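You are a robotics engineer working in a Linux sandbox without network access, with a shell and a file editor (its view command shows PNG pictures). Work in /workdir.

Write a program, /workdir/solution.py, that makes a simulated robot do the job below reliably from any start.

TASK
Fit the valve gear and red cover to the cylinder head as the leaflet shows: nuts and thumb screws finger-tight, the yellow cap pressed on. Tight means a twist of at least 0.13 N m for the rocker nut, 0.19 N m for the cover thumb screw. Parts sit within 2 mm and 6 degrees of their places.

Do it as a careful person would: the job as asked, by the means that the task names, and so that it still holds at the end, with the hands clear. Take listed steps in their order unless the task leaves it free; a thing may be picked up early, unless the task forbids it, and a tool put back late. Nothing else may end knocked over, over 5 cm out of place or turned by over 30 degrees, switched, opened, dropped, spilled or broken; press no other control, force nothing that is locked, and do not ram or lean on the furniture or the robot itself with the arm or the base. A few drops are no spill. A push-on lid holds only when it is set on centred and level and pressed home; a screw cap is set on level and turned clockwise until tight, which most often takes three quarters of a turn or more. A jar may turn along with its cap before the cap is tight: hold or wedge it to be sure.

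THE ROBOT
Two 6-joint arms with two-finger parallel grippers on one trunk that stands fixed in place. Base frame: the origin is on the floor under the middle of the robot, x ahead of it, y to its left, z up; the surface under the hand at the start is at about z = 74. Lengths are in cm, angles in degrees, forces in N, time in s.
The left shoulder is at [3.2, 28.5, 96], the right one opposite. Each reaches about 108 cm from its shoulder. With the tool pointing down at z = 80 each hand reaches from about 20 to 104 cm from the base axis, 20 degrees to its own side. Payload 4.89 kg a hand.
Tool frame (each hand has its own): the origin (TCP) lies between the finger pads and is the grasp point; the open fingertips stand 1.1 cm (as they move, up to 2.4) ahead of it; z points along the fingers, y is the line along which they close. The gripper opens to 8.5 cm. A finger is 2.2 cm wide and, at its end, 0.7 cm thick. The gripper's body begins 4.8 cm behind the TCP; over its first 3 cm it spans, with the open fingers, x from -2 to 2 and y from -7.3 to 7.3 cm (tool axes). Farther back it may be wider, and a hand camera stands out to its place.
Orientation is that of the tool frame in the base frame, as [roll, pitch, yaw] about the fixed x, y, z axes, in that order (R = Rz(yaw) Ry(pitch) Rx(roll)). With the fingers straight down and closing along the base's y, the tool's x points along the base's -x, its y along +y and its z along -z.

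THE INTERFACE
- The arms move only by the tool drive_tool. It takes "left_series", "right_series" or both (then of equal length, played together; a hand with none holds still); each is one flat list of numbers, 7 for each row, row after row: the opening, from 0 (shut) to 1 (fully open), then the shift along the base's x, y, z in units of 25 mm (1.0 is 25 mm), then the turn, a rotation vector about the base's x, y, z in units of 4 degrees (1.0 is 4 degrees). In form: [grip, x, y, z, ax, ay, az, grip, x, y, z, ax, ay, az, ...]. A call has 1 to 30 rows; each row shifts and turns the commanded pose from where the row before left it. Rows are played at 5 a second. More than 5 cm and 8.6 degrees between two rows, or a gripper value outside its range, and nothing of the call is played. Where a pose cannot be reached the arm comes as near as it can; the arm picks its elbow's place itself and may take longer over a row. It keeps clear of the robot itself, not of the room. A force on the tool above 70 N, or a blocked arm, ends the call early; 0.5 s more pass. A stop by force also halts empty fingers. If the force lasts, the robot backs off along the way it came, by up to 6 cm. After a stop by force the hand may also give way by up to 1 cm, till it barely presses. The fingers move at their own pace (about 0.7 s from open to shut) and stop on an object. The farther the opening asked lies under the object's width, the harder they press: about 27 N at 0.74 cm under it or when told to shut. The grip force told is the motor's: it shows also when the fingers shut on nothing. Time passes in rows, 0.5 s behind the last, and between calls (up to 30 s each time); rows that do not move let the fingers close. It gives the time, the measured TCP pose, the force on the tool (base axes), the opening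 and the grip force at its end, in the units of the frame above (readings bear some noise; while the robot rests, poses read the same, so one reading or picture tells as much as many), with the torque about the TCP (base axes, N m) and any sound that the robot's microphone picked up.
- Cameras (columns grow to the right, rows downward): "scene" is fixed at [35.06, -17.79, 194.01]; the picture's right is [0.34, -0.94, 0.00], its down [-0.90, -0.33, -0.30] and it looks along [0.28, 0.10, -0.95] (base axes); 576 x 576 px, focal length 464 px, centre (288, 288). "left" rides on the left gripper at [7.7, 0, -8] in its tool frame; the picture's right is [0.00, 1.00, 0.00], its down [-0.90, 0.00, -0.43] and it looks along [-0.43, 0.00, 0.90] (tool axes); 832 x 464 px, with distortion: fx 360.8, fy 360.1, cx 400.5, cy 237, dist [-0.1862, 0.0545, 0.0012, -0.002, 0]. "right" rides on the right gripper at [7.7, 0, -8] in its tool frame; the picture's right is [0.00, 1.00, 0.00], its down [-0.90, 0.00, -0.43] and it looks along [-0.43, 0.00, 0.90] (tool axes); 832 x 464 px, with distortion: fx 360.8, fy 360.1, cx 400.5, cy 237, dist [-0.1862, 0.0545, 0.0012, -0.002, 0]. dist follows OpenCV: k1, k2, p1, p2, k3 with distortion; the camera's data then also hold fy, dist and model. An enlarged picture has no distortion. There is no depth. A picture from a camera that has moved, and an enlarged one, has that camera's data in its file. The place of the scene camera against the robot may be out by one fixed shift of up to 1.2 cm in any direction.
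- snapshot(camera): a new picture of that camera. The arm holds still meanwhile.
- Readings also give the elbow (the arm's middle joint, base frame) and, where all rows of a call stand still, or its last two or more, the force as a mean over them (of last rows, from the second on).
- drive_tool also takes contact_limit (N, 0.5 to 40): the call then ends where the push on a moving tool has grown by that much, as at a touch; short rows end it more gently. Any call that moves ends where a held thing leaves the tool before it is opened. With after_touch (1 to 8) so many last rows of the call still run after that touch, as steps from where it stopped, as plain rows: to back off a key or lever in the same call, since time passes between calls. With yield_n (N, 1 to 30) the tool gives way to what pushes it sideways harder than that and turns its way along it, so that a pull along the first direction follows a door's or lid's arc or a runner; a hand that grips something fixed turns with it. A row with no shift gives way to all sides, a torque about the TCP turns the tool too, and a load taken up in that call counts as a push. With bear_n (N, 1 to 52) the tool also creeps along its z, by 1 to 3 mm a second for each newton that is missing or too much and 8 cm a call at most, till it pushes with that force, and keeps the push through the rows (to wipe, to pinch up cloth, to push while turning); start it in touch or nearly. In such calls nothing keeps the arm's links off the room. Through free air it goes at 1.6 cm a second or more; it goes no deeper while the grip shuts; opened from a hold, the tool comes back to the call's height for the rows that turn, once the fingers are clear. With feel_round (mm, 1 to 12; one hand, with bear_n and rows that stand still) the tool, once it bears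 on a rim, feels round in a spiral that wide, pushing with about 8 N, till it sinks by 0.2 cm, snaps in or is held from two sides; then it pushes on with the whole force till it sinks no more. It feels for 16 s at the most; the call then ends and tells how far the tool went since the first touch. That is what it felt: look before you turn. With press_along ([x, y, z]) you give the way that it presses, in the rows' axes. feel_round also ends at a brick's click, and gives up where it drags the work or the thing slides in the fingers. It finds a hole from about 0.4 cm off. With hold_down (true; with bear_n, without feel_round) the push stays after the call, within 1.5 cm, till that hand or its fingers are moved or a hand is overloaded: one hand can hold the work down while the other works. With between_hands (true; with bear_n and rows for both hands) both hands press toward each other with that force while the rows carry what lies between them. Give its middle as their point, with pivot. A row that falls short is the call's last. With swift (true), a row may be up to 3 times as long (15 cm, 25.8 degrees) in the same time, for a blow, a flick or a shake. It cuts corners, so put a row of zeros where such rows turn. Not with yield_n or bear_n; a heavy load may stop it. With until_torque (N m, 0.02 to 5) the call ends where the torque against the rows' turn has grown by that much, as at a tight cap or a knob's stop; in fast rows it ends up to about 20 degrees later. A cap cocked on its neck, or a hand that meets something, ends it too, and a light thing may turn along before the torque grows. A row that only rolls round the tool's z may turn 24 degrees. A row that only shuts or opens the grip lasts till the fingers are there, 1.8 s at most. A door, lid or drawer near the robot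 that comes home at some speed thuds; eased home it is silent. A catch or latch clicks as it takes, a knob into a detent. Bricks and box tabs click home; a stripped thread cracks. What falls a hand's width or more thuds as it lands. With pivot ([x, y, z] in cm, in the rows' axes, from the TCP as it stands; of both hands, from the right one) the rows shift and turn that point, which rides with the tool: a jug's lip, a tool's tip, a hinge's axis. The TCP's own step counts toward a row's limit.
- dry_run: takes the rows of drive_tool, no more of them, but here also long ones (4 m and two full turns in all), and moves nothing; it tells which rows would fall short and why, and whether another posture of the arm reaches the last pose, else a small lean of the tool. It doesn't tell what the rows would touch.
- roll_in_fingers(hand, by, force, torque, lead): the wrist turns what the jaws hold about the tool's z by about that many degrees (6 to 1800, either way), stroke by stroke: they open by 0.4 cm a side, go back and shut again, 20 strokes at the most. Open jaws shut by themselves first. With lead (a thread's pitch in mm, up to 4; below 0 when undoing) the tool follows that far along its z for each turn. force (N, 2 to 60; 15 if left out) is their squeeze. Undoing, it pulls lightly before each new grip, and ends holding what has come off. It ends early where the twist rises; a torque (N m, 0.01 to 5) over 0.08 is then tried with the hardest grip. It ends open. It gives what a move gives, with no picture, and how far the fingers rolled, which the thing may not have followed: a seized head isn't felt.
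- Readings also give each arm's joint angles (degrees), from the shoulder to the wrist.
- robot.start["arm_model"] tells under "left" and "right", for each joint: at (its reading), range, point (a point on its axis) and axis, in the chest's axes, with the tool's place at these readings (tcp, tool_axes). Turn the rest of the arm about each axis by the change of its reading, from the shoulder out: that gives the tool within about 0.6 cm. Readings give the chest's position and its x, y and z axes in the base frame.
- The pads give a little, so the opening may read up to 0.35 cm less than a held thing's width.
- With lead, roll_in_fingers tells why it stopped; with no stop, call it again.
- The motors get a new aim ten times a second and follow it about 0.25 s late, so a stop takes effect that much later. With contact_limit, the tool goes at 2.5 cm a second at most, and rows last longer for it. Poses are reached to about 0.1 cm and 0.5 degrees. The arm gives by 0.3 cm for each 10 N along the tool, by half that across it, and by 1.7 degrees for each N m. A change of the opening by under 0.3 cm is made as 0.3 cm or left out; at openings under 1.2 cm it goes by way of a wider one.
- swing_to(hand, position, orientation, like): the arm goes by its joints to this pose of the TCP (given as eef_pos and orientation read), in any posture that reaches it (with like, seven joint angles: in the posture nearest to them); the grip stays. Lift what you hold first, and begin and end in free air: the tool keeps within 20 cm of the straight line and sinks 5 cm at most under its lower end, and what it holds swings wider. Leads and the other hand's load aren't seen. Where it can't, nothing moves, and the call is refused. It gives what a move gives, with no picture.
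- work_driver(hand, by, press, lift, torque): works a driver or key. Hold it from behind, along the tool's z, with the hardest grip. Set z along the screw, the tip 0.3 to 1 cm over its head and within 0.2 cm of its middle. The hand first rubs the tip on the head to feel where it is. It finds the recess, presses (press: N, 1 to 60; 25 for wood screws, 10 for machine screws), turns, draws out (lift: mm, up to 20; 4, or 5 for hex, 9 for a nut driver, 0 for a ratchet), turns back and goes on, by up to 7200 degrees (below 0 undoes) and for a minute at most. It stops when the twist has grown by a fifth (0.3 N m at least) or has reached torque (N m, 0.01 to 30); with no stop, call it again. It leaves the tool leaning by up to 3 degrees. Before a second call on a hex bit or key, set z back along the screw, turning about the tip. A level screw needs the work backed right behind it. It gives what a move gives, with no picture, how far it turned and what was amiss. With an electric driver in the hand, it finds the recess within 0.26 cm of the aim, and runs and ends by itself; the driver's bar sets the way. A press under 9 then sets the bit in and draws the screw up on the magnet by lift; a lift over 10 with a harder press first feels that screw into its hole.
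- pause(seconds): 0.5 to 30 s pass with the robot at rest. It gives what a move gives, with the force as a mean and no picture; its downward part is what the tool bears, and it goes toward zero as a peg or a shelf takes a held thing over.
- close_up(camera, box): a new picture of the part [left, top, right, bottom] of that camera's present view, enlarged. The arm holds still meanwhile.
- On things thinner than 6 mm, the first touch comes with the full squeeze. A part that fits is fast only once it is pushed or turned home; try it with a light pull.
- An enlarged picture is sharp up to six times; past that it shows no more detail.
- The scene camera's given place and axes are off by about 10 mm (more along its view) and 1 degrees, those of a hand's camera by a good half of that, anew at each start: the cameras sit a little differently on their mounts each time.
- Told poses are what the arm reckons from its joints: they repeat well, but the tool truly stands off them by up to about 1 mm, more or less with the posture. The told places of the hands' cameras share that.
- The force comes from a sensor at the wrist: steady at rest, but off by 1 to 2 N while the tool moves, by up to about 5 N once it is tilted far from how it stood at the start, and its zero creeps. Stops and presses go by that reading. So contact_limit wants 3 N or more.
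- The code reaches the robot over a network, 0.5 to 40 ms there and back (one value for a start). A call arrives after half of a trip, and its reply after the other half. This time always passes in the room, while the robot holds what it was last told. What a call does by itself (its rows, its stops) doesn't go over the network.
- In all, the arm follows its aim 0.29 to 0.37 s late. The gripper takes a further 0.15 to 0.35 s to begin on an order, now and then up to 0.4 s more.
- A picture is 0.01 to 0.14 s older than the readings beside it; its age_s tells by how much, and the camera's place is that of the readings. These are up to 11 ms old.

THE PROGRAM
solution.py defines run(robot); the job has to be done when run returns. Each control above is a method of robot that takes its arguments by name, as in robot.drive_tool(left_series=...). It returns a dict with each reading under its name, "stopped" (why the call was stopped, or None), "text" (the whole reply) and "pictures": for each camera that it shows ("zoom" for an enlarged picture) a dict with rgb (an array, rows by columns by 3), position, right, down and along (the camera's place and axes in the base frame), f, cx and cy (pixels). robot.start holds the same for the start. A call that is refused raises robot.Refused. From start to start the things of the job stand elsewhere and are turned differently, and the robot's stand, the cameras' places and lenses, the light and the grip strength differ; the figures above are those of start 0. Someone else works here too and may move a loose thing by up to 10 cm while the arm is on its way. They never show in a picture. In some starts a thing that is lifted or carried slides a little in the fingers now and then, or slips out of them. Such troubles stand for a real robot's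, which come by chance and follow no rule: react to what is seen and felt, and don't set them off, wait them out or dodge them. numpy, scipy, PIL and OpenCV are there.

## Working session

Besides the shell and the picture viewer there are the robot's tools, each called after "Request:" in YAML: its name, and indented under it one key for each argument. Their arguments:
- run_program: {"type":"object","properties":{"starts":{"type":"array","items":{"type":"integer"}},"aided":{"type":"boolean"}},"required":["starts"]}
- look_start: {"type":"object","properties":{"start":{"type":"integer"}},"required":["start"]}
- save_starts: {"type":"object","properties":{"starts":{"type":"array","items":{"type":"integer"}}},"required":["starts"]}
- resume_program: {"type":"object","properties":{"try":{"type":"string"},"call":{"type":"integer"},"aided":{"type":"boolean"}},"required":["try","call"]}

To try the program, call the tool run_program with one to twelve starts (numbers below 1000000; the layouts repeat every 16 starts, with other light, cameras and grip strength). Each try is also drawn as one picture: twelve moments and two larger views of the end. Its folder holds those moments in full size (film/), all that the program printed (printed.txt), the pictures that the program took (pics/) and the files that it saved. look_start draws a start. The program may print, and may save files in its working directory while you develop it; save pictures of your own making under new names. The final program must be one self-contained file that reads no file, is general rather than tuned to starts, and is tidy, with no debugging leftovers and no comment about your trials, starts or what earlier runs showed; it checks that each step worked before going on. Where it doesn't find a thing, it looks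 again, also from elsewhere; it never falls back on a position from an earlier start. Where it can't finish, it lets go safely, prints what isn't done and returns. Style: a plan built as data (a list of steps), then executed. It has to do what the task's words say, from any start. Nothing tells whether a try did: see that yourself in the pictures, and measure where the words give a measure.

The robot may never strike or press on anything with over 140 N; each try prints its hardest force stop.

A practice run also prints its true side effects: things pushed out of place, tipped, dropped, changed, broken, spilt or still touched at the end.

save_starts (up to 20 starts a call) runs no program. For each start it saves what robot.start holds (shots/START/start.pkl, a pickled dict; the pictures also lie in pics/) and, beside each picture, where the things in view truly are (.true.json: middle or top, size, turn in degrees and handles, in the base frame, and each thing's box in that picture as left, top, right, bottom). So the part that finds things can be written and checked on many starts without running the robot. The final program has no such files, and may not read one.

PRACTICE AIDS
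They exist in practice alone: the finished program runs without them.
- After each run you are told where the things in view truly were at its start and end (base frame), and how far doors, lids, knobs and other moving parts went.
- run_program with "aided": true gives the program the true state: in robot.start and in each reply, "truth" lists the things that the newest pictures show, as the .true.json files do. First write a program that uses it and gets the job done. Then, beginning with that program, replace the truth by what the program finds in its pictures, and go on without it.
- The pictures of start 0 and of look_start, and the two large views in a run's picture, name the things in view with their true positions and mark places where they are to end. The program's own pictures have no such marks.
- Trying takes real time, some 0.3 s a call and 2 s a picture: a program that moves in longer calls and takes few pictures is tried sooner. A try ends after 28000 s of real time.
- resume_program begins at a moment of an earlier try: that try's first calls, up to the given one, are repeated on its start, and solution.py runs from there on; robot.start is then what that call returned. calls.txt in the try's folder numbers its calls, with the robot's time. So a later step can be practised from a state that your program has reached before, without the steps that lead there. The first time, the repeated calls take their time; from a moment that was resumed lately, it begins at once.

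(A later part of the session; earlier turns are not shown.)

```bash
cd /workdir; cat src/40_arm* src/50_bench*
```

```text
# ---------------------------------------------------------------- the arms

CAMERA = Pose((7.7, 0, -8), turn(-25.5 * Y) @ turn(90 * Z))     # as mounted, in the tool frame
PICTURE = np.array([832, 464])
FULL_OPENING = 8.5


class Arm:
    """One arm with its gripper and its camera."""

    TOOL, WRIST, OFFSET, REACH = 24.2, 10.0, 13.4, 81.3

    def __init__(self, robot, side):
        self.robot, self.side = robot, side
        self.sign = 1 if side == "left" else -1
        chest = Pose(robot.start["chest position"], np.array(robot.start["chest axes"]).T)
        self.shoulder = chest @ robot.start["arm_model"][side]["point"][0]
        self.mount = CAMERA
        self.mat = None                 # the mat's colour in this camera
        self.read(robot.start, retake=True)
        self.asked = min(self.opening, FULL_OPENING)
        self.load = None                # what the hand holds, placed in the tool frame
        self.pinch = None               # where it holds that
        self.balked = []                # poses that it would not take, to keep clear of the robot itself

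    @property
    def held(self):
        """The load, placed in the base frame."""
        return self.load.moved(self.pose @ self.load.pose)

    def read(self, reply, retake=False):
        """Note the readings of a reply; retake if the call has chosen its own last pose."""
        turned = Rotation.from_euler("xyz", reply[self.side + "_orientation"], degrees=True)
        self.pose = Pose(reply[self.side + "_eef_pos"], turned.as_matrix())
        self.opening = reply[self.side + "_grip_width"]
        self.stopped = reply["stopped"] or ""
        self.heard = reply["text"].partition("heard:")[2].partition("\n")[0]
        retake = retake or np.linalg.norm(turn_vector(self.pose.R @ self.aim.R.T)) > 0.6
        self.aim = self.pose if retake else Pose(self.pose.p, self.aim.R)

    # ---- kinematics

    def wrist(self, p, axis):
        """The centres of the three wrist joints, from the tool back, for a TCP and a tool axis."""
        last = p - self.TOOL * axis
        x, y, _ = last - self.shoulder
        heading = np.arctan2(y, x) + self.sign * np.arcsin(min(1, self.OFFSET / np.hypot(x, y)))
        across = np.array([-np.sin(heading), np.cos(heading), 0])
        middle = last - self.WRIST * unit(np.cross(axis, across))
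        return last, middle, middle + self.sign * self.OFFSET * across

    def roll(self, pose):
        """The angle of the last joint."""
        last, middle, _ = self.wrist(pose.p, pose.axis)
        x, y, _ = (last - middle) @ pose.R
        return np.degrees(np.arctan2(-y, -x))

    def rolled(self, p, axis, roll):
        """The pose with this TCP, tool axis and angle of the last joint."""
        last, middle, _ = self.wrist(p, axis)
        x = turn(-roll * axis) @ unit(middle - last)
        return Pose(p, np.c_[x, np.cross(axis, x), axis])

    def slack(self, pose):
        """How much farther the arm could stretch; below 0 if it cannot take this pose."""
        _, middle, first = self.wrist(pose.p, pose.axis)
        if abs(self.roll(pose)) > 170 or abs(unit(first - middle) @ pose.axis) > 0.92:
            return -1.0
        stretch = np.linalg.norm(first - self.shoulder)
        return min(self.REACH - stretch, stretch - 20)

    def body(self, pose, skin_points):
        """Points all over the gripper and the wrist."""
        return np.vstack([pose @ skin_points] + [joint + 7 * BALL for joint in self.wrist(pose.p, pose.axis)])

    def between(self, a, b, step):
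        """Poses along the straight way from a to b that keep the last joint within its range."""
        rolls = np.array([self.roll(a), self.roll(b)])
        swing = np.hypot(rolls[1] - rolls[0], angle_between(a.axis, b.axis))
        swing = max(swing, np.linalg.norm(turn_vector(b.R @ a.R.T)))
        distance = np.linalg.norm(b.p - a.p)
        count = max(1, int(np.ceil(max(distance / step, (swing + min(swing, 1.5 * distance)) / 7.5))))
        shares = np.arange(1, count + 1) / count
        if swing < 1:
            return [Pose(a.p + share * (b.p - a.p), b.R) for share in shares]
        return [self.rolled(a.p + share * (b.p - a.p), unit(a.axis + share * (b.axis - a.axis)),
                            rolls @ (1 - share, share)) for share in shares]

    # ---- motion

    def drive(self, poses, **options):
        """Go through the poses, one a row. Tells whether the arm got to the end."""
        for first in range(0, len(poses), 30):
            rows, before = [], self.aim if first == 0 else poses[first - 1]
            for pose in poses[first:first + 30]:
                rows += [self.asked / FULL_OPENING, *(pose.p - before.p) / 2.5, *turn_vector(pose.R @ before.R.T) / 4]
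                before = pose
            reply = self.robot.drive_tool(**{self.side + "_series": [float(value) for value in rows]}, **options)
            self.aim = before
            self.read(reply, retake=bool(reply["stopped"]) or "bear_n" in options)
            if self.load and self.opening < 0.55 * self.pinch.width or "left the tool" in self.stopped:
                dropped, self.load = self.load, None
                raise Trouble(f"the {dropped.shape.name if dropped else 'load'} slipped out of the {self.side} hand")
            if self.stopped:
                return False
        return True

    def move(self, goal, step=4.0, rest=0, **options):
        """Go straight to a pose, step cm a row, and stand still there for some rows."""
        goal = Pose(self.aim.p + np.round(goal.p - self.aim.p, 1), goal.R)
        return self.drive(self.between(self.aim, goal, step) + [goal] * rest, **options)

    def go(self, goal, step=4.0, rest=2, **options):
        """Move through free air."""
        if not self.move(goal, step, rest, **options) or np.linalg.norm(self.pose.p - goal.p) > 1:
            self.balked += [] if self.stopped else [goal]
            raise Trouble(f"the {self.side} arm did not get through ({self.stopped or 'out of reach'})")

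    def trim(self, goal):
        """Take out what is left of the hand's distance from a pose."""
        for _ in range(3):
            if np.abs(goal.p - self.pose.p)[:2].max() > 0.06 or np.linalg.norm(turn_vector(goal.R @ self.aim.R.T)) > 0.4:
                self.go(goal, 1.0)

    def feel_down(self, height, step=0.2):
        """Lower the TCP toward a height; tells whether the hand or its load touched something."""
        return not self.move(self.aim.raised(height - self.aim.p[2]), step, contact_limit=5)

    def bear(self, force, seconds, **options):
        """Press straight down, and ease off again. Gives what was heard."""
        self.drive([self.aim] * round(5 * seconds), bear_n=force, press_along=[0.0, 0.0, -1.0], **options)
        heard = self.heard
        if not self.stopped:
            self.move(self.aim.raised(0.6 + 0.04 * force), 0.4, rest=3)
        return heard

    def set_opening(self, opening):
        self.asked = float(np.clip(opening, 0, FULL_OPENING))
        self.drive([self.aim])

    def close_on(self, pinch):
        """Shut the fingers, and open them again if they have not met something of the right width."""
        self.pinch = pinch
        self.set_opening(0)
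        found = abs(self.opening - pinch.width) < 0.35
        if not found:
            self.set_opening(max(self.opening + 0.9, pinch.opening))
        return found

    def roll_by(self, angle, **options):
        """Turn what is between the fingers, stroke by stroke. Gives how far they rolled."""
        reply = self.robot.roll_in_fingers(hand=self.side, by=angle, **options)
        self.read(reply, retake=True)
        self.asked = self.opening
        return reply["fingers rolled"]

    # ---- camera

    def aimed(self, point, distance, axes):
        """The pose with these tool axes from which the camera sees the point, clear of the fingers."""
        sight = (Pose(R=axes) @ self.mount) @ (distance * unit(Z - 0.15 * Y))
        return Pose(point - sight, axes)

    def look(self, point=None, size=None):
        """A picture of so many cm around a point, or of all that the camera sees above the fingers."""
        corners = np.array([90, 0, 710, 346])
        if point is not None:
            x, y, depth = (self.pose @ self.mount).inverse() @ point
            square = (x * x + y * y) / depth ** 2
            centre = 360.5 * np.array([x, y]) / depth * (1 - 0.186 * square + 0.0545 * square ** 2) + (400.5, 237)
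            half = PICTURE / 2 * np.clip(360.5 * size / depth / PICTURE[1], 1 / 6, 1)
            centre = np.clip(centre, half, PICTURE - half)
            corners = np.r_[centre - half, centre + half]
        reply = self.robot.close_up(camera=self.side, box=[float(value) for value in corners])
        return View(reply["pictures"]["zoom"], self, close=point is not None)

    def look_at(self, thing, margin=1.5):
        return self.look(thing.middle, np.linalg.norm(np.ptp(thing.corners, axis=0)) + 2 * margin)


# ---------------------------------------------------------------- what stands on the bench

CELL = 0.25
ROWS, COLUMNS = span(28, 110, CELL), span(-70, 70, CELL)
CELLS = grid(ROWS, COLUMNS, [TABLE])
NEAR = ((28, 104), (-60, 60))       # where parts are sought
STOCK = {LEAFLET: 1, COVER: 1, BLOCK: 1, PUSHROD: 4, CAP: 1, ROCKER: 4, SCREW: 2, COLLAR: 4, NUT: 4}
PARTS = (CAP, ROCKER, SCREW, COLLAR, NUT, PUSHROD)


def patches(marked, width, rim=0.0):
    """The cells of each patch of marked cells that is at least so wide, with a rim round it; the largest first."""
    image = marked.reshape(len(ROWS), len(COLUMNS)).astype(np.uint8)
    image = cv2.morphologyEx(image, cv2.MORPH_OPEN, np.ones([round(width / CELL)] * 2))
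    count, labels = cv2.connectedComponents(cv2.dilate(image, np.ones([1 + round(2 * rim / CELL)] * 2)))
    return sorted((CELLS[labels.ravel() == label] for label in range(1, count)), key=len, reverse=True)


def enclosing(cells):
    """The centre, the size and the yaw of the smallest rectangle round some cells."""
    return cv2.minAreaRect(cells[:, :2].astype(np.float32))


def likeness(views, thing):
    """About 1 for a thing that is there, under 0.6 for one that is not."""
    edges, tints = judge(views, thing, 0.06 if views[0].close else 0.1)
    return edges / thing.shape.fair * min(1, 1.6 * tints)


def settle(views, thing, step, width=3):
    """Fit the place and the yaw of a rough match closely, and score it."""
    thing = refine(views, home_in(views, thing, step, 0.06, width), (0.3, 0.3, 0, 0, 0, 5), (0.2, 0.12, 0.08))
    return replace(thing, score=likeness(views, thing))


class Bench:
    """What is known of the bench: its outline, and the things on it."""

    def __init__(self):
        self.head = None
        self.things = []
        self.outline = None
        self.doubted = []               # finds that may not lie as they seemed to from afar

    def others(self, *without):
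        return [thing for thing in self.things if thing not in without]

    def obstacles(self, *without):
        return Obstacles(self.others(*without))

    def loose(self, shape):
        return [thing for thing in self.things if thing.shape is shape and not thing.seat]

    def lacking(self, shape):
        return STOCK[shape] - sum(thing.shape is shape for thing in self.things)

    def burdened(self, thing):
        """Whether another part leans on this thing or lies across it."""
        return any(other.propped and (not thing.propped or other.point[2] > thing.point[2])
                   and Obstacles([thing]).gaps(other.skin).min() < 0.4
                   for shape in PARTS for other in self.loose(shape) if other is not thing and other.tilt > 1)

    @property
    def work(self):
        """What the next part goes onto: the head, or the cover once that is on."""
        return next((thing for thing in self.things if thing.shape is COVER and thing.seat), self.head)

    def place_work(self, pose):
        self.head.pose = pose
        for thing in self.things:
            if thing.seat:
                thing.pose = pose @ thing.seat

    def inside(self, points):
        """How far points lie within the outline of the mat."""
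        return -(points[:, :2] @ self.outline[:, :2].T + self.outline[:, 2]).max(1)

    def admit(self, views, finds, least):
        """Add the finds that score at least so well, the best first, but none that a better one accounts for."""
        for find in sorted(finds, key=lambda thing: -thing.score):
            double = any(np.linalg.norm(old.point - find.point) < 0.85 * pinch.width
                         for old in self.loose(find.shape) for pinch in find.shape.pinches[:1])
            if (find.score > least and self.lacking(find.shape) and not double
                    and self.obstacles().gaps(find.corners).min() > -0.6 and likeness(views, find) > 0.7 * least):
                self.things.append(find)
                views[:] = [view.without([find]) for view in views]

    def discover(self, views, shapes, least):
        """Add the lacking things of these shapes that lie on the mat in their usual way."""
        bare, finds = [view.without(self.things) for view in views], []
        for shape in filter(self.lacking, shapes):
            step = np.clip(shape.radius / 18, 0.25, 0.9)
            points = tinted(bare, shape, NEAR, step)
            for guess in search(bare, shape, shape.rests[0], points[self.inside(points) > 0], step,
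                                2 * self.lacking(shape) + 3, self.obstacles()):
                if not any(old.shape is shape and np.linalg.norm(old.point - guess.point) < 2 for old in self.doubted):
                    finds.append(settle(bare, guess, step / 2))
        self.admit(bare, finds, least)

    def hiding_places(self, views):
        """Where which parts may lie: any where something unknown covers the mat, compact ones on top of the work."""
        bare = [view.without(self.things) for view in views]
        covered = (tint_share(bare, MAT, CELLS + 0.5 * Z) < 0.55) & (self.inside(CELLS) > 0.5)
        unknown = [patch for patch in patches(covered, 0.5, 0.5) if np.abs(patch[:, 1]).max() < NEAR[1][1]
                   and np.mean(tint_share(bare, RED, patch + 0.5 * Z) > 0.5) < 0.15]
        top = self.work.shape.solids[0][:, 2].max()
        halves = [self.work.pose @ grid(span(-6, 6, CELL), side * span(0, 11.5, CELL), [top]) for side in (-1, 1)]
        return [(patch, PARTS) for patch in unknown[:5]] + [(half, (CAP, ROCKER, COLLAR, NUT)) for half in halves]

    def recognise(self, views, place, shape):
        """How close views may show a part at a place, however it lies; one that leans is sought by its foot."""
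        guesses, finds, obstacles = [], [], self.obstacles()
        for tilt in (*shape.rests, *shape.leans):
            model = replace(shape, mark=0.5) if tilt in shape.leans and tilt < 90 else shape
            guesses += [home_in(views, guess, CELL / 2, CELL / 2, 2) for guess in search(views, model, tilt, place, CELL, 2, obstacles)]
        guesses = sorted(guesses, key=lambda thing: -thing.score)[:8]
        if shape is ROCKER:                     # it looks much the same with its ends or its faces swapped
            guesses += [guess.moved(guess.pose.turned(turn(180 * axis), guess.pose @ (0.6, 0, 0.7)))
                        for guess in guesses[:4] for axis in guess.pose.R.T]
        for guess in guesses:
            free = replace(refine(views, guess, (0.5, 0.5, 0.1, 8, 8, 8), (0.5, 0.3, 0.2, 0.12, 0.08, 0.06)), shape=shape)
            for find in [free] if free.propped else [refine(views, free.toppled(), (0.2, 0.2, 0, 0, 0, 3), (0.12, 0.06))]:
                if abs(find.corners[:, 2].min() - place[0, 2]) < 0.4 and Obstacles([find]).gaps(place + 0.5 * Z).min() < 0.2:
                    afloat = find.propped and obstacles.gaps(find.skin).min() > 0.6
                    finds.append(replace(find, score=likeness(views, find) - 0.1 * afloat))
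        return finds

    def discover_rods(self, views):
        """Add the pushrods that stand in the holes of their block."""
        rods = [Thing(PUSHROD, block.pose @ Pose((0, y, 0.6))) for block in self.loose(BLOCK) for y in BLOCK_HOLES]
        for rod in rods:
            rod.score = judge(views, rod, 0.1)[0]
        rods.sort(key=lambda rod: -rod.score)
        self.things += [rod for rod in rods[:self.lacking(PUSHROD)] if rod.score > 0.19]

    def add_clutter(self, views, width, height, apart):
        """Note as boxes whatever else covers the mat, so far apart from known things and their shadows."""
        covered = tint_share([view.without(self.things) for view in views], MAT, CELLS) < 0.3
        for patch in patches(covered & (self.inside(CELLS) > 1) & (self.obstacles().gaps(CELLS, 9) > apart), width):
            centre, size, yaw = enclosing(patch)
            solid = box(*((-side / 2 - 0.5, side / 2 + 0.5) for side in size), (0, height))
            self.things.append(Thing(Shape("clutter", None, [solid], {}), Pose((*centre, TABLE), turn(yaw * Z))))

    def take_stock(self, views):
        """Find all that is not yet fitted anew, the big things first."""
        self.things = [thing for thing in self.things if thing.seat or thing.shape in (HEAD, LEAFLET)]
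        mat = np.vstack(patches(tint_share(views, MAT, CELLS) > 0.5, 7))
        self.outline = ConvexHull(cv2.boxPoints(enclosing(mat))).equations
        for shape in (LEAFLET, COVER, BLOCK):
            self.discover(views, [shape], 0.62)
        self.discover_rods(views)
        self.add_clutter(views, 5, 14, 1)
        self.discover(views, PARTS, 0.85)
```

```bash
cd /workdir; cat src/60_robot*
```

```text
# ---------------------------------------------------------------- moving about and looking round

OVERVIEWS = ((54, 24, -25), (54, 5, 0), (44, 14, 0), (64, 14, -10))          # x, y and yaw, for the left arm
CALIBRATION_VIEWS = (                                                        # yaw, tilt, distance, sideways
    (0, 0, 34, 0), (0, 0, 28, 10), (0, -25, 26, 0), (0, 0, 26, -10), (35, 10, 28, 0), (80, -15, 26, 7), (125, 0, 24, 0),
    (60, 20, 30, -7), (0, 0, 21, 0), (-45, 20, 24, 0), (-90, 0, 34, -8), (-135, -10, 26, 5), (-175, 0, 22, 0))
SURVEYS = (                                                                  # x, y, yaw, tilt, distance
    ((46, 12, 0, 15, 40), (46, 38, 0, 15, 40), (68, 38, 0, 15, 40), (68, 12, 0, 15, 40), (88, 12, 0, 8, 40), (88, 38, 0, 8, 40)),
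    ((46, 6, 20, 5, 34), (46, 32, -20, 5, 34), (64, 44, -40, 10, 34), (62, 16, 60, 15, 34), (76, 4, 30, 25, 34),
     (80, 26, -30, 20, 34), (92, 20, 0, 0, 40), (90, 44, 0, 0, 40)))


class Scout:
    """Moves the arms about the bench, clear of all that is known, and finds things."""

    def __init__(self, robot):
        self.robot = robot
        self.arms = [Arm(robot, "left"), Arm(robot, "right")]
        self.bench = Bench()
        self.surveys = 0

    # ---- travel

    def clearance(self, arm, margin=1.5):
        """A test of whether the hand and its load stand clear in a pose."""
        obstacles, points = self.bench.obstacles(), gripper_skin(round(max(arm.opening, arm.asked), 1))
        if arm.load:
            points = np.vstack([points, arm.load.skin])

        def clear(pose):
            body = arm.body(pose, points)
            return arm.slack(pose) >= 0 and body[:, 2].min() > TABLE + margin and obstacles.gaps(body).min() > margin
        return clear

    def low_way(self, arm, goal):
        """The first part of the way to a high goal: it rises only where it must, so a load cannot fall far."""
        clear, poses = self.clearance(arm), [arm.aim]
        ahead = 3 * unit((goal.p - arm.aim.p) * (1, 1, 0) + 1e-9)
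        while poses[-1].p[2] < goal.p[2] - 2 and arm.slack(poses[-1].raised(2)) >= 0:
            level = arm.between(poses[-1], goal.raised(poses[-1].p[2] - goal.p[2]), 2.0)
            poses += takewhile(lambda pose: clear(pose) and clear(pose.shifted(ahead)), level)
            poses.append(poses[-1].raised(2 * (arm.slack(poses[-1].raised(2)) >= 0)))
        return poses[1:]

    def route(self, arm, goal):
        """The lowest way up, across and down to the goal that keeps the hand and its load clear."""
        clear = self.clearance(arm)

        def climb(pose, height):
            """Straight up as far as the arm reaches, and the rest of the way toward the shoulder."""
            top = pose
            while top.p[2] < height - 0.05 and arm.slack(top.raised(min(1, height - top.p[2]))) >= 0:
                top = top.raised(min(1, height - top.p[2]))
            inner = top.raised(height - top.p[2])
            for _ in range(20):
                if arm.slack(inner) < 0:
                    inner = inner.shifted(unit((arm.shoulder - inner.p) * (1, 1, 0)))
            return top, inner

        for extra in span(0, 30, 2):
            height = max(arm.aim.p[2], goal.p[2]) + extra
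            stops = [*climb(arm.aim, height), *climb(goal, height)[::-1]]
            if all(clear(pose) for a, b in zip(stops, stops[1:]) for pose in arm.between(a, b, 2.0)):
                return stops
        raise Trouble(f"the {arm.side} arm finds no clear way")

    def travel(self, arm, goal):
        """Take a hand to a pose in free air. The other arm makes room first."""
        for other in self.arms:
            if other is not arm and np.linalg.norm(other.pose.p - self.parking(other).p) > 2:
                self.follow(other, self.parking(other))
        self.follow(arm, goal)

    def follow(self, arm, goal):
        if arm.load and not arm.drive(self.low_way(arm, goal)):
            raise Trouble(f"the {arm.side} arm did not get through ({arm.stopped})")
        for stop in self.route(arm, goal) + [goal]:
            if stop.p[2] < min(arm.aim.p[2] - 1, 92):
                arm.go(stop, step=1.0, contact_limit=10)
            elif np.linalg.norm(stop.p - arm.aim.p) > 0.15 or not np.allclose(stop.R, arm.aim.R, atol=0.002):
                arm.go(stop, step=3.0 if arm.load else 4.5)

    @staticmethod
    def parking(arm):
        return Pose((42, 56 * arm.sign, 110), pointing_down(0))

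    def can_stand(self, arm, pose, margin=2.5):
        body = arm.body(pose, gripper_skin(FULL_OPENING))
        return arm.slack(pose) > 0.5 and self.bench.obstacles().gaps(body).min() > margin

    # ---- finding the head, and calibrating on it

    def find_head(self):
        for (x, y, yaw), arm in product(OVERVIEWS, self.arms):
            self.travel(arm, Pose((x, y * arm.sign, 114), pointing_down(yaw * arm.sign)))
            view = arm.look()
            arm.mat = view.mat_chroma()
            guesses = search([view], HEAD, 0, tinted([view], HEAD, ((45, 92), (-30, 30)), 0.6), 0.6, 8)
            head = max((home_in([view], guess, 0.3, 0.15, 5) for guess in guesses), key=lambda thing: thing.score)
            head = refine([view], head, (1, 1, 0.7, 0, 0, 3), (0.4, 0.3, 0.2))
            if judge([view], head, 0.15)[0] > 0.45:
                self.bench.head = head
                self.bench.things.append(head)
                return
        raise Trouble("the cylinder head was not found")

    def calibrate(self, arm):
        """Find how the camera sits on the hand, from views of the head from all sides."""
        head = self.bench.head
        for farther in (0, 4):
            arm.mount, views = CAMERA, []
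            for yaw, tilt, distance, sideways in CALIBRATION_VIEWS:
                axes = pointing_down(yaw * arm.sign, tilt)
                pose = arm.aimed(head.point + Z + sideways * arm.sign * axes[:, 1], distance + farther, axes)
                if self.can_stand(arm, pose):
                    self.travel(arm, pose)
                    views.append(arm.look(head.point + Z, 17))
                    if arm.mat is None:
                        arm.mat = arm.look().mat_chroma()
            if views and fit_mount(views, head):
                return
        raise Trouble(f"the {arm.side} camera could not be calibrated")

    # ---- finding the parts

    def lookout(self, arm, point, yaw, tilt, distance):
        """A pose high over the bench from which the camera sees a point, leaning outward if need be."""
        for less in range(0, 60, 4):
            pose = arm.aimed(point, distance + less / 4, pointing_down(yaw, tilt - less))
            pose = pose.raised(max(0, (98 if self.bench.loose(LEAFLET) else 104) - pose.p[2]))
            if self.can_stand(arm, pose):
                return pose
        return None

    def survey(self):
        """Look over the whole bench with both cameras, from other places than last time."""
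        views = []
        for arm in sorted(self.arms, key=lambda arm: abs(arm.pose.p[1])):
            arm.set_opening(FULL_OPENING)
            for x, y, yaw, tilt, distance in SURVEYS[self.surveys % len(SURVEYS)]:
                if pose := self.lookout(arm, np.array([x, y * arm.sign, TABLE]), yaw * arm.sign, tilt, distance):
                    self.travel(arm, pose)
                    views.append(arm.look())
        self.surveys += 1
        self.bench.take_stock(views)
        self.seek_tumbled(self.bench.hiding_places(views))
        self.bench.add_clutter(views, 0.75, 2, 3)

    def seek_tumbled(self, places):
        """Look closely for lacking parts that have tumbled or lean on something; weak finds wait for better ones."""
        weak = []
        for place, shapes in places:
            shapes = list(filter(self.bench.lacking, shapes))
            views = self.look_round(place, shapes) if shapes else []
            if len(views) > 1:
                finds = [find for shape in shapes for find in self.bench.recognise(views, place, shape)]
                self.bench.admit(views, finds, 0.85)
                weak += [(find, views) for find in finds]
        for find, views in sorted(weak, key=lambda pair: -pair[0].score):
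            self.bench.admit(views, [find], 0.6)

    def look_round(self, place, shapes):
        """Views of a place from all sides that leave room for these shapes, without what is known."""
        point = (place.min(0) + place.max(0)) / 2 + Z
        size = max(np.ptp(place, axis=0).max() + 4, *(2.2 * shape.radius for shape in shapes))
        arm, views = max(self.arms, key=lambda arm: arm.sign * point[1]), []
        for yaw in (110, 20, -70, -160):
            if pose := self.lookout(arm, point, yaw * arm.sign, -4, 32):
                self.travel(arm, pose)
                views.append(arm.look(point, size).without(self.bench.things, 0.1))
        return views

    def get_ready(self):
        """Find the head, calibrate both cameras on it, and find the parts."""
        self.find_head()
        for arm in self.arms:
            self.calibrate(arm)
        while self.surveys < 3 and any(self.bench.lacking(shape) for shape in STOCK):
            self.survey()
```

```bash
cd /workdir; cat src/70_planning*
```

```text
# ---------------------------------------------------------------- choosing how to hold and place a thing

LOOK = 8.0          # the height over a grasp from which a thing is first looked at
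HOVER = 0.3         # allows for the fingers' sweep as they open over the mat


def grasps(thing):
    """Tool poses that pinch a thing as it lies and keep the fingertips off its support."""
    for pinch in thing.shape.pinches:
        point = thing.pose @ pinch.point
        for closing in pinch.closings @ thing.pose.R.T:
            room = min(pinch.drop, point[2] - TABLE - 0.15 - (pinch.width / 2 + 1.1) * abs(closing[2]))
            for tilt in range(-48, 49, 8) if abs(closing[2]) < 0.6 else ():
                axis = turn(tilt * closing) @ unit(closing * closing[2] - Z)
                across = np.cross(closing, axis)
                for aside in (0, 0.35, 0.7, 0.9):           # toward the lower corner of the pads
                    depth = min(pinch.drop, (room - (1.1 - aside) * abs(across[2])) / -axis[2])
                    if depth > 0.5 * pinch.drop:
                        break
                if depth > 0.15:
                    back = finger_reach(pinch.width) - min(depth, pinch.past)
                    yield pinch, Pose(point + np.sign(across[2]) * aside * across - back * axis, np.c_[across, closing, axis])


def spins(shape, pose, step=15):
    """The poses in which a shape looks the same as in this one."""
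    return [pose @ Pose(R=turn(angle * Z)) for angle in range(0, 360, shape.symmetry or step)]


def hovering(shape, poses):
    return [goal.raised(HOVER) for pose in poses for goal in spins(shape, pose, 30)]


def lean(tool):
    return angle_between(tool.axis, -Z)


def strain(arm, tool):
    """How awkward a pose is for an arm; infinite if it cannot get there from above."""
    slack = min(arm.slack(tool), arm.slack(tool.raised(LOOK)))
    if slack < 0.7 or any(np.linalg.norm(pose.p - tool.p) < 12 and np.linalg.norm(turn_vector(pose.R @ tool.R.T)) < 25
                          for pose in arm.balked):
        return np.inf
    return (max(0, 1 - slack / 4) + (lean(tool) / 30) ** 2 + (tool.R[2, 1] / 0.25) ** 2 + (arm.roll(tool) / 130) ** 2
            + max(0, -arm.sign * tool.p[1] / 25) ** 2)


def crowding(arm, tool, opening, obstacles):
    """How near the hand comes to other things; infinite if it would touch them."""
    body = arm.body(tool, gripper_skin(opening))
    hand = body[len(gripper_skin(opening)) - len(HAND_SKIN):]
    gap = min(obstacles.gaps(body, 1.5).min(), obstacles.gaps(hand, 2.0).min() - 0.5, hand[:, 2].min() - TABLE - 0.8)
    return np.inf if gap < 0.1 or body[:, 2].min() < TABLE + 0.05 else 1.5 * (1 - gap / 1.5) ** 2


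def best_placing(arm, load, pinch, goals, steepest, obstacles, bound=np.inf):
    """The cost and the goal that suit a load best; the goal is None if none costs under bound."""
    tools = [(goal @ load.inverse(), goal) for goal in goals]
    best = None
    for cost, tool, goal in sorted(((strain(arm, tool), tool, goal) for tool, goal in tools if lean(tool) < steepest),
                                   key=lambda option: option[0]):
        if cost >= bound:
            break
        cost += crowding(arm, tool, pinch.opening, obstacles)
        if cost < bound:
            bound, best = cost, goal
    return bound, best


@dataclass
class Way:
    """A way to pick up a thing."""
    arm: Arm
    thing: Thing
    pinch: Pinch
    tool: Pose

    @property
    def load(self):
        """How the thing will sit in the closed fingers."""
        return self.tool.inverse() @ self.thing.pose @ Pose(R=turn(self.pinch.skew * Z))


def best_way(arms, thing, goals, steepest, obstacles, fitting):
    """The easiest way to take a thing so that it can be set down at one of the goals, or None.

    For fitting, a thing is held by its first pinch, with its foot in sight of the camera.
    """
    options = [(strain(arm, tool) + 1.0 * (pinch is not thing.shape.pinches[0]) + abs(pinch.skew) / 25, Way(arm, thing, pinch, tool))
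               for (pinch, tool), arm in product(grasps(thing), arms)
               if not fitting or pinch is thing.shape.pinches[0] and (tool.inverse() @ thing.pose.p)[0] > -1.5]
    bound, best = np.inf, None
    for cost, way in sorted(options, key=lambda option: option[0]):
        if cost >= bound:
            break
        load = way.load
        if all(lean(goal @ load.inverse()) >= steepest for goal in goals):
            continue
        cost += crowding(way.arm, way.tool, way.pinch.opening, obstacles)
        if cost < bound:
            eyes = [(way.tool.raised(height) @ way.arm.mount).p for height in (LOOK, 2)]
            cost += sum(2.0 for eye in eyes if not obstacles.in_sight(thing.point, eye))
            placing, goal = best_placing(way.arm, load, way.pinch, goals, steepest, obstacles, bound - cost)
            if goal:
                bound, best = cost + placing, way
    return best


def release_tilts(thing):
    """The tilts with which a thing may be let go, the best first; it drops the last bit into a rest."""
    rests = thing.shape.rests[:thing.shape.rests.index(thing.rest) + 1]
    return [rest + short * np.sign(thing.tilt - rest)
            for rest in rests for short in (0, 22) if short <= abs(thing.tilt - rest)]


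def free_poses(bench, thing, tilt):
    """Poses with this tilt in which a thing can be left on a roomy patch of the mat, within easy reach."""
    spots, obstacles = grid(span(40, 70, 2), span(-44, 44, 2), [TABLE]), bench.obstacles(thing)
    room = np.minimum(obstacles.gaps(spots, 16), bench.inside(spots))
    merit = np.minimum(room, 8 + 0.5 * thing.shape.radius) - 0.02 * np.linalg.norm(spots - thing.point, axis=1)
    poses = []
    for _ in range(3):
        spot = spots[merit.argmax()]
        merit[np.linalg.norm(spots - spot, axis=1) < 8] = -np.inf
        for sample, yaw in product(thing.shape.lying(tilt), range(0, 360, 30)):
            left = sample.moved(sample.pose.turned(turn(yaw * Z), sample.middle).shifted((spot - sample.middle) * (1, 1, 0)))
            if min(obstacles.gaps(left.skin).min(), bench.inside(left.corners).min()) > 1:
                poses.append(left.pose)
    return poses
```

```bash
cd /workdir; cat src/80_fitter*
```

```text
# ---------------------------------------------------------------- fitting the parts

def sight_load(arm):
    """See how the load sits in the fingers, where it may have slid, twisted or swung."""
    held, view = arm.held, arm.look_at(arm.held, 1.0)
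    shape, (across, closing, along) = ROD_TIP if held.shape is PUSHROD else held.shape, arm.pose.R.T
    slender, step = shape in (ROD_TIP, SCREW), yaw_step(shape, 0.1)
    angles = step * np.arange(-12, 13)[abs(step * np.arange(-12, 13)) < 28]
    turns = [turn(twist * along + swing * closing) @ held.pose.R
             for twist in (angles if shape in (ROCKER, COVER, SCREW) else [0]) for swing in angles]
    slides = np.zeros(1) if shape is ROD_TIP else span(-0.6, 0.6, 0.1)
    spots, spokes = held.point + slides[:, None] * across, np.vstack(shape.solids) - shape.mark * Z
    sweeps = np.array([np.linalg.norm(spokes @ (axes - held.pose.R).T, axis=1).max() for axes in turns])
    scores = match([view], shape, turns, spots, 0.04 if shape is ROD_TIP else 0.08)[0]
    k, j = np.unravel_index(np.argmax(scores - 0.15 * np.sqrt(np.hypot(sweeps[:, None], slides))), scores.shape)
    seen = Thing(shape, Pose(spots[j] - shape.mark * turns[k][:, 2], turns[k]))
    spread = (0.1, 0.1, 0.02, *[2 if slender else 0.7] * 3)
    seen = refine([view], seen, spread, (0.15, 0.1, 0.06), turn_onto(Z, unit(seen.point - view.camera.p)))
    arm.load = held.moved(arm.pose.inverse() @ seen.pose)


class Fitter(Scout):
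    """Picks up the parts and fits them."""

    begun = None                    # the step whose part was last carried toward its seat
    rolled, snapped = 0, False      # how far that part has been turned, and whether it was heard to snap

    # ---- picking up

    def sight(self, arm, thing, reach):
        """Look at a loose thing once more, and better its pose."""
        if thing.shape is PUSHROD and thing.tilt < 1:
            return self.sight_rod(arm, thing)
        seen = settle([arm.look_at(thing, reach + 0.7).without(self.bench.others(thing), 0.1)], thing, reach / 5, 5)
        if seen.score < (0.5 if thing.usual else 0.38):
            self.bench.doubted.append(thing)
            raise Trouble(f"a {thing.shape.name} is not where it was")
        shift, thing.pose = np.abs(seen.corners - thing.corners).max(), seen.pose
        if shift > 0.8:
            raise Moved(f"a {thing.shape.name} lies a little elsewhere")

    def sight_rod(self, arm, rod):
        """A standing pushrod mirrors the wood, so it is placed by its block."""
        block = self.bench.loose(BLOCK)[0]
        seen = settle([arm.look(rod.pose @ (3 * Z), 14)], block, 0.15)
        if seen.score < 0.35:
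            raise Trouble("the pushrod block is not where it was")
        rod.pose = seen.pose @ block.pose.inverse() @ rod.pose
        block.pose = seen.pose

    def take(self, way):
        arm, thing, pinch = way.arm, way.thing, way.pinch
        hold, squared = thing.pose.inverse() @ way.tool, way.load.R
        arm.set_opening(pinch.opening)
        self.travel(arm, way.tool.raised(LOOK))
        self.sight(arm, thing, 1.2)
        arm.go((thing.pose @ hold).raised(2.5), 0.5, contact_limit=8)
        self.sight(arm, thing, 0.5)
        tool = thing.pose @ hold
        arm.trim(tool.raised(2.5))
        if arm.feel_down(tool.p[2], 0.3) and arm.pose.p[2] > tool.p[2] + 0.25:
            raise Trouble(f"the fingers touched something on their way to a {thing.shape.name}")
        arm.drive([arm.aim])
        self.sight(arm, thing, 0.3)
        if not arm.close_on(pinch):
            raise Trouble(f"the fingers did not close on the {thing.shape.name}")
        self.bench.things.remove(thing)
        load = arm.pose.inverse() @ thing.pose
        load = load.turned(squared @ load.R.T, load @ pinch.point)
        arm.load = thing.moved(load.shifted(-(load @ pinch.point) * Y))
        arm.go(arm.aim.raised(4), 1.5, rest=0)

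    # ---- setting down

    def let_go(self, arm):
        """Open the fingers and lift them off the load; gives the thing as it was left."""
        thing, arm.load = arm.held, None
        self.bench.things.append(thing)
        arm.set_opening(arm.opening + 0.9)
        arm.go(arm.aim.raised(5), 1.5)
        return thing

    def set_aside(self, arm, poses):
        """Put the load down on the mat in one of these poses; tells whether there was a way to."""
        goal = best_placing(arm, arm.load.pose, arm.pinch, hovering(arm.load.shape, poses), 75, self.bench.obstacles())[1]
        if goal:
            self.begun = None
            self.travel(arm, (goal @ arm.load.pose.inverse()).raised(2.5))
            sight_load(arm)
            arm.feel_down(arm.pose.p[2] - 4)
            thing = self.let_go(arm)
            thing.pose = thing.toppled().pose
        return bool(goal)

    def way_to_fit(self, step, thing, pose):
        """How a thing that lay in this pose could be taken when its step comes, or None."""
        if pose is thing.pose and self.bench.burdened(thing):
            return None
        others = self.bench.others(thing)
        if step.shape in (SCREW, CAP):
            others = [other.moved(self.bench.head.pose) if other.shape is COVER else other for other in others]
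        return best_way(self.arms, thing.moved(pose), self.seats(step), step.steepest, Obstacles(others), fitting=True)

    def make_way(self, step, things):
        """Move or right one of the things so that it can be taken for the step, or else a part that lies beside them."""
        gaps = {other: Obstacles(things).gaps(other.skin, 8).min() for other in self.bench.others(*things)
                if other.shape in PARTS and not other.seat and (other.shape is not PUSHROD or other.tilt > 1)}
        for thing in things + sorted((other for other in gaps if gaps[other] < 6), key=gaps.get):
            for tilt in [] if self.bench.burdened(thing) else release_tilts(thing):
                poses = [pose for pose in free_poses(self.bench, thing, tilt)
                         if thing in gaps or tilt != thing.shape.rests[0] or self.way_to_fit(step, thing, pose)]
                if way := best_way(self.arms, thing, hovering(thing.shape, poses), 70, self.bench.obstacles(thing), fitting=False):
                    self.take(way)
                    if not self.set_aside(way.arm, poses):
                        raise Moved(f"the {thing.shape.name} is not held as it should be")
                    return True
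        return False

    # ---- putting in place

    def sight_work(self, arm, point):
        """Better the pose of the head, as this camera sees it from here."""
        work = self.bench.work
        hiding = [thing for thing in self.bench.things if thing.seat and work.shape is HEAD]
        view = arm.look(point, 16).without(hiding + ([arm.held] if arm.load else []), 0.15)
        seen = refine([view], work, (0.15, 0.15, 0, 0, 0, 0.3), (0.2, 0.1, 0.06, 0.04))
        if judge([view], seen, 0.1)[0] > 0.25:
            self.bench.place_work(seen.pose)

    def seats(self, step):
        return spins(step.shape, (self.bench.head.pose @ Pose(step.seat)).raised(step.proud))

    def line_up(self, arm, step):
        """Bring the load straight over its seat. Gives the tool's height with the load at rest there."""
        goal = best_placing(arm, arm.load.pose, arm.pinch, self.seats(step), step.steepest + 12, self.bench.obstacles())[1]
        if not goal:
            raise Trouble(f"the {step.shape.name} cannot be fitted as it is held")
        hover = step.entry - step.proud + 1.6
        tool = (goal @ arm.load.pose.inverse()).raised(hover)
        faint = step.shape is PUSHROD           # its tip shows only while the hole is not behind it
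        self.travel(arm, tool.shifted(1.8 * faint * tool.R[:, 1]))
        for count in range(3):
            if count == 0 or not faint:
                sight_load(arm)
            self.sight_work(arm, goal.p + step.entry * Z)
            held = arm.held
            goal = min(self.seats(step), key=lambda seat: np.linalg.norm(turn_vector(seat.R @ held.pose.R.T)))
            if step.shape.symmetry < 90:
                goal = Pose(goal.p, turn_onto(held.pose.axis, Z) @ held.pose.R)
            tool = goal @ arm.load.pose.inverse()
            if step.shape not in (PUSHROD, SCREW) and lean(tool) > 5:
                raise Moved(f"the {step.shape.name} has swung in the fingers")
            arm.trim(tool.raised(hover))
            if np.abs(arm.held.corners - held.corners).max() < 0.35:
                break
        return tool.p[2]

    def insert(self, arm, step):
        """Lower the load until it rests where it should, feeling for the way in if it stands on a rim."""
        for _ in range(3):
            height = self.line_up(arm, step)
            hover = arm.aim
            arm.feel_down(height - 0.7)
            if arm.pose.p[2] > height + 0.3:
                self.snapped = "snap" in arm.bear(8, 1, feel_round=3)
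                arm.feel_down(height - 0.7)
            if self.snapped or abs(arm.pose.p[2] - height) < 0.3:
                return
            arm.go(arm.aim.raised(hover.p[2] - arm.aim.p[2]), 0.5)
        raise Trouble(f"the {step.shape.name} does not go into its place")

    def grip_in_place(self, step, thing):
        """Come straight down round a part that rests on its seat. Gives the arm, if it has got hold of it."""
        pinch, seats = step.shape.pinches[0], self.seats(step)
        hold = Pose((pinch.height + finger_reach(pinch.width) - min(pinch.drop, 0.7)) * Z, pointing_down(0))
        options = [(*best_placing(arm, hold.inverse(), pinch, seats, 2, self.bench.obstacles(thing)), arm) for arm in self.arms]
        _, seat, arm = min(options, key=lambda option: option[0])
        if not seat:
            raise Trouble(f"the seat of the {step.shape.name} cannot be reached")
        arm.set_opening(pinch.opening)
        self.travel(arm, (seat @ hold).raised(4))
        self.sight_work(arm, seat.p + step.entry * Z)
        tool = Pose(self.seats(step)[0].p, seat.R) @ hold
        arm.trim(tool.raised(4))
        if arm.feel_down(tool.p[2], 0.3) and arm.pose.p[2] > tool.p[2] + 0.25 or not arm.close_on(pinch):
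            arm.go(arm.aim.raised(5), 1.5)
            return None
        self.bench.things = self.bench.others(thing)
        arm.load = Thing(step.shape, hold.inverse())
        return arm

    def inspect(self, arm, thing, step, felt=False):
        """See that a part sits in its place, and note it as fitted; one that was felt there need not show well."""
        thing.pose = self.bench.head.pose @ Pose(step.seat)
        view = arm.look_at(thing).without(self.bench.others(thing), 0)
        turns = [turn(yaw * Z) @ thing.pose.R for yaw in span(-30, 30, 2)]
        seen = best_poses([view], thing.shape, turns, thing.point + grid(*[(-0.1, 0, 0.1)] * 2, [0]), 0.15, 1)[0]
        seen = refine([view], seen, (0.05, 0.05, 0, 0, 0, 2), (0.12, 0.08))
        shows = likeness([view], seen) > 0.55
        if shows and thing.shape is ROCKER and abs(wrap(seen.pose.yaw - thing.pose.yaw)) > 4:
            thing.pose, self.begun = seen.pose, None
            raise Moved("the rocker sits askew")
        if not (shows or felt):
            raise Trouble(f"the {step.shape.name} does not show in its place")
        thing.seat = Pose(step.seat)

    # ---- the ways to finish a part that the hand holds on its seat; each gives the arm and the part

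    def leave(self, arm, step):
        return arm, self.let_go(arm)

    def tighten(self, arm, step):
        """Roll the part between the fingers until it has run down its thread and is tight."""
        if lean(arm.pose) > 3 and not (arm := self.grip_in_place(step, self.let_go(arm))):
            raise Trouble(f"the {step.shape.name} does not stand in its hole")
        thing, arm.load = arm.held, None
        self.bench.things.append(thing)
        for _ in range(3):
            self.rolled += arm.roll_by(1800, torque=step.twist, lead=step.lead)
            if tight := "twist" in arm.stopped and self.rolled > 1440:
                break
        arm.go(arm.aim.raised(5), 1.5)
        if not tight:
            raise Trouble(f"the {step.shape.name} does not run down tight")
        return arm, thing

    def press(self, arm, step):
        """Push the cap with the shut fingertips until it snaps home."""
        thing = self.let_go(arm)
        arm.set_opening(0)
        arm.feel_down(arm.pose.p[2] - 5)
        self.snapped = any("snap" in arm.bear(force, 3) or self.snapped for force in (32, 48))
        arm.go(arm.aim.raised(4), 1.5)
        arm.set_opening(FULL_OPENING)
        if not self.snapped:
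            raise Trouble("the cap did not snap home")
        return arm, thing

    # ---- what a step of the plan does; each tells whether the step is done

    def fit(self, step):
        """Take one of the loose parts and fit it, or bring one to where it can be taken."""
        seat = self.seats(step)[0]
        if self.begun is step and (arm := self.grip_in_place(step, None)):
            self.inspect(*step.finish(self, arm, step), step, felt=True)
            return True
        self.begun, self.rolled, self.snapped = None, 0, False
        things = sorted(self.bench.loose(step.shape), key=lambda thing: np.linalg.norm(thing.point - seat.p))
        if not things:
            raise Trouble(f"no {step.shape.name} is in sight")
        for thing in things:
            if way := self.way_to_fit(step, thing, thing.pose):
                self.take(replace(way, thing=thing))
                self.begun = step
                self.insert(way.arm, step)
                self.inspect(*step.finish(self, way.arm, step), step)
                return True
        if not self.make_way(step, things):
            self.bench.doubted += things
            raise Trouble(f"there is no way to take a {step.shape.name}")
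        return False

    def lay_ready(self, step):
        """Move those parts that the fitted cover would be in the way of."""
        if self.bench.lacking(step.shape):
            raise Trouble(f"a {step.shape.name} is not in sight")
        return not any(self.make_way(step, [thing]) for thing in self.bench.loose(step.shape)
                       if not self.way_to_fit(step, thing, thing.pose))

    def free_hands(self):
        """Get both hands empty and clear of the bench."""
        for arm in self.arms:
            if arm.pose.p[2] < 95:
                arm.move(arm.aim.raised(6), 1.5, rest=2)
            if arm.load and not any(self.set_aside(arm, free_poses(self.bench, arm.held, tilt)) for tilt in release_tilts(arm.held)):
                raise Trouble(f"there is no room to put the {arm.load.shape.name} down")

    def carry_out(self, step):
        """Do a step; after any trouble, free the hands, look again and try anew."""
        trouble, last_survey = None, self.surveys + 6
        for _ in takewhile(lambda _: self.surveys < last_survey, range(14)):
            try:
                if trouble:
                    self.free_hands()
                    if not isinstance(trouble, Moved):
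                        self.survey()
                trouble = None
                if step.do(self, step):
                    return
            except Trouble as error:
                print(f"Trying again: {error}.")
                trouble = error
        raise Trouble(f"the {step.shape.name} took too many tries")

    def withdraw(self):
        """Leave the hands empty and well clear; a load that finds no free patch is lowered where it is."""
        for arm in self.arms:
            with suppress(Trouble):
                self.free_hands()
            with suppress(Trouble):
                if arm.load:
                    arm.feel_down(TABLE)
                    self.let_go(arm)
                self.follow(arm, self.parking(arm))


# ---------------------------------------------------------------- the plan

@dataclass
class Step:
    shape: Shape
    seat: tuple                 # where its foot ends, in the head's frame
    entry: float                # how far over the seat it comes to its hole or stud
    finish: Callable = Fitter.leave
    steepest: float = 2         # how far the tool may lean when it sets the part in
    proud: float = 0.0          # how far over the seat it rests until it is screwed or pressed home
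    twist: float = 0.0
    lead: float = 0.0           # mm a turn
    do: Callable = Fitter.fit


CLOSING = (
    [Step(SCREW, (0, y, 0), 7.5, Fitter.tighten, steepest=65, proud=0.65, twist=0.28, lead=1.0) for y in BOSSES]
    + [Step(CAP, (0, 0, 8.55), 1.25, Fitter.press, proud=0.2)])
PLAN = (
    [Step(PUSHROD, (HOLE_X, y, -4.4), 4.4, steepest=55) for y in STATIONS]
    + [Step(ROCKER, (STUD_X, y, 2.5), 3.35) for y in STATIONS]
    + [Step(COLLAR, (STUD_X, y, 4.0), 1.85) for y in STATIONS]
    + [Step(NUT, (STUD_X, y, 5.0), 0.85, Fitter.tighten, proud=0.72, twist=0.2, lead=1.25) for y in STATIONS]
    + [replace(step, do=Fitter.lay_ready) for step in CLOSING[1:]]
    + [Step(COVER, (0, 0, 0), 6.5)]
    + CLOSING)


def run(robot):
    fitter, steps = Fitter(robot), list(PLAN)
    try:
        fitter.get_ready()
        while steps:
            fitter.carry_out(steps[0])
            steps.pop(0)
        print("All parts are fitted.")
    except (Trouble, robot.Refused) as trouble:
        print(f"Stopped: {trouble}. Not fitted: {', '.join(step.shape.name for step in steps if step.do is Fitter.fit)}.")
    fitter.withdraw()
```

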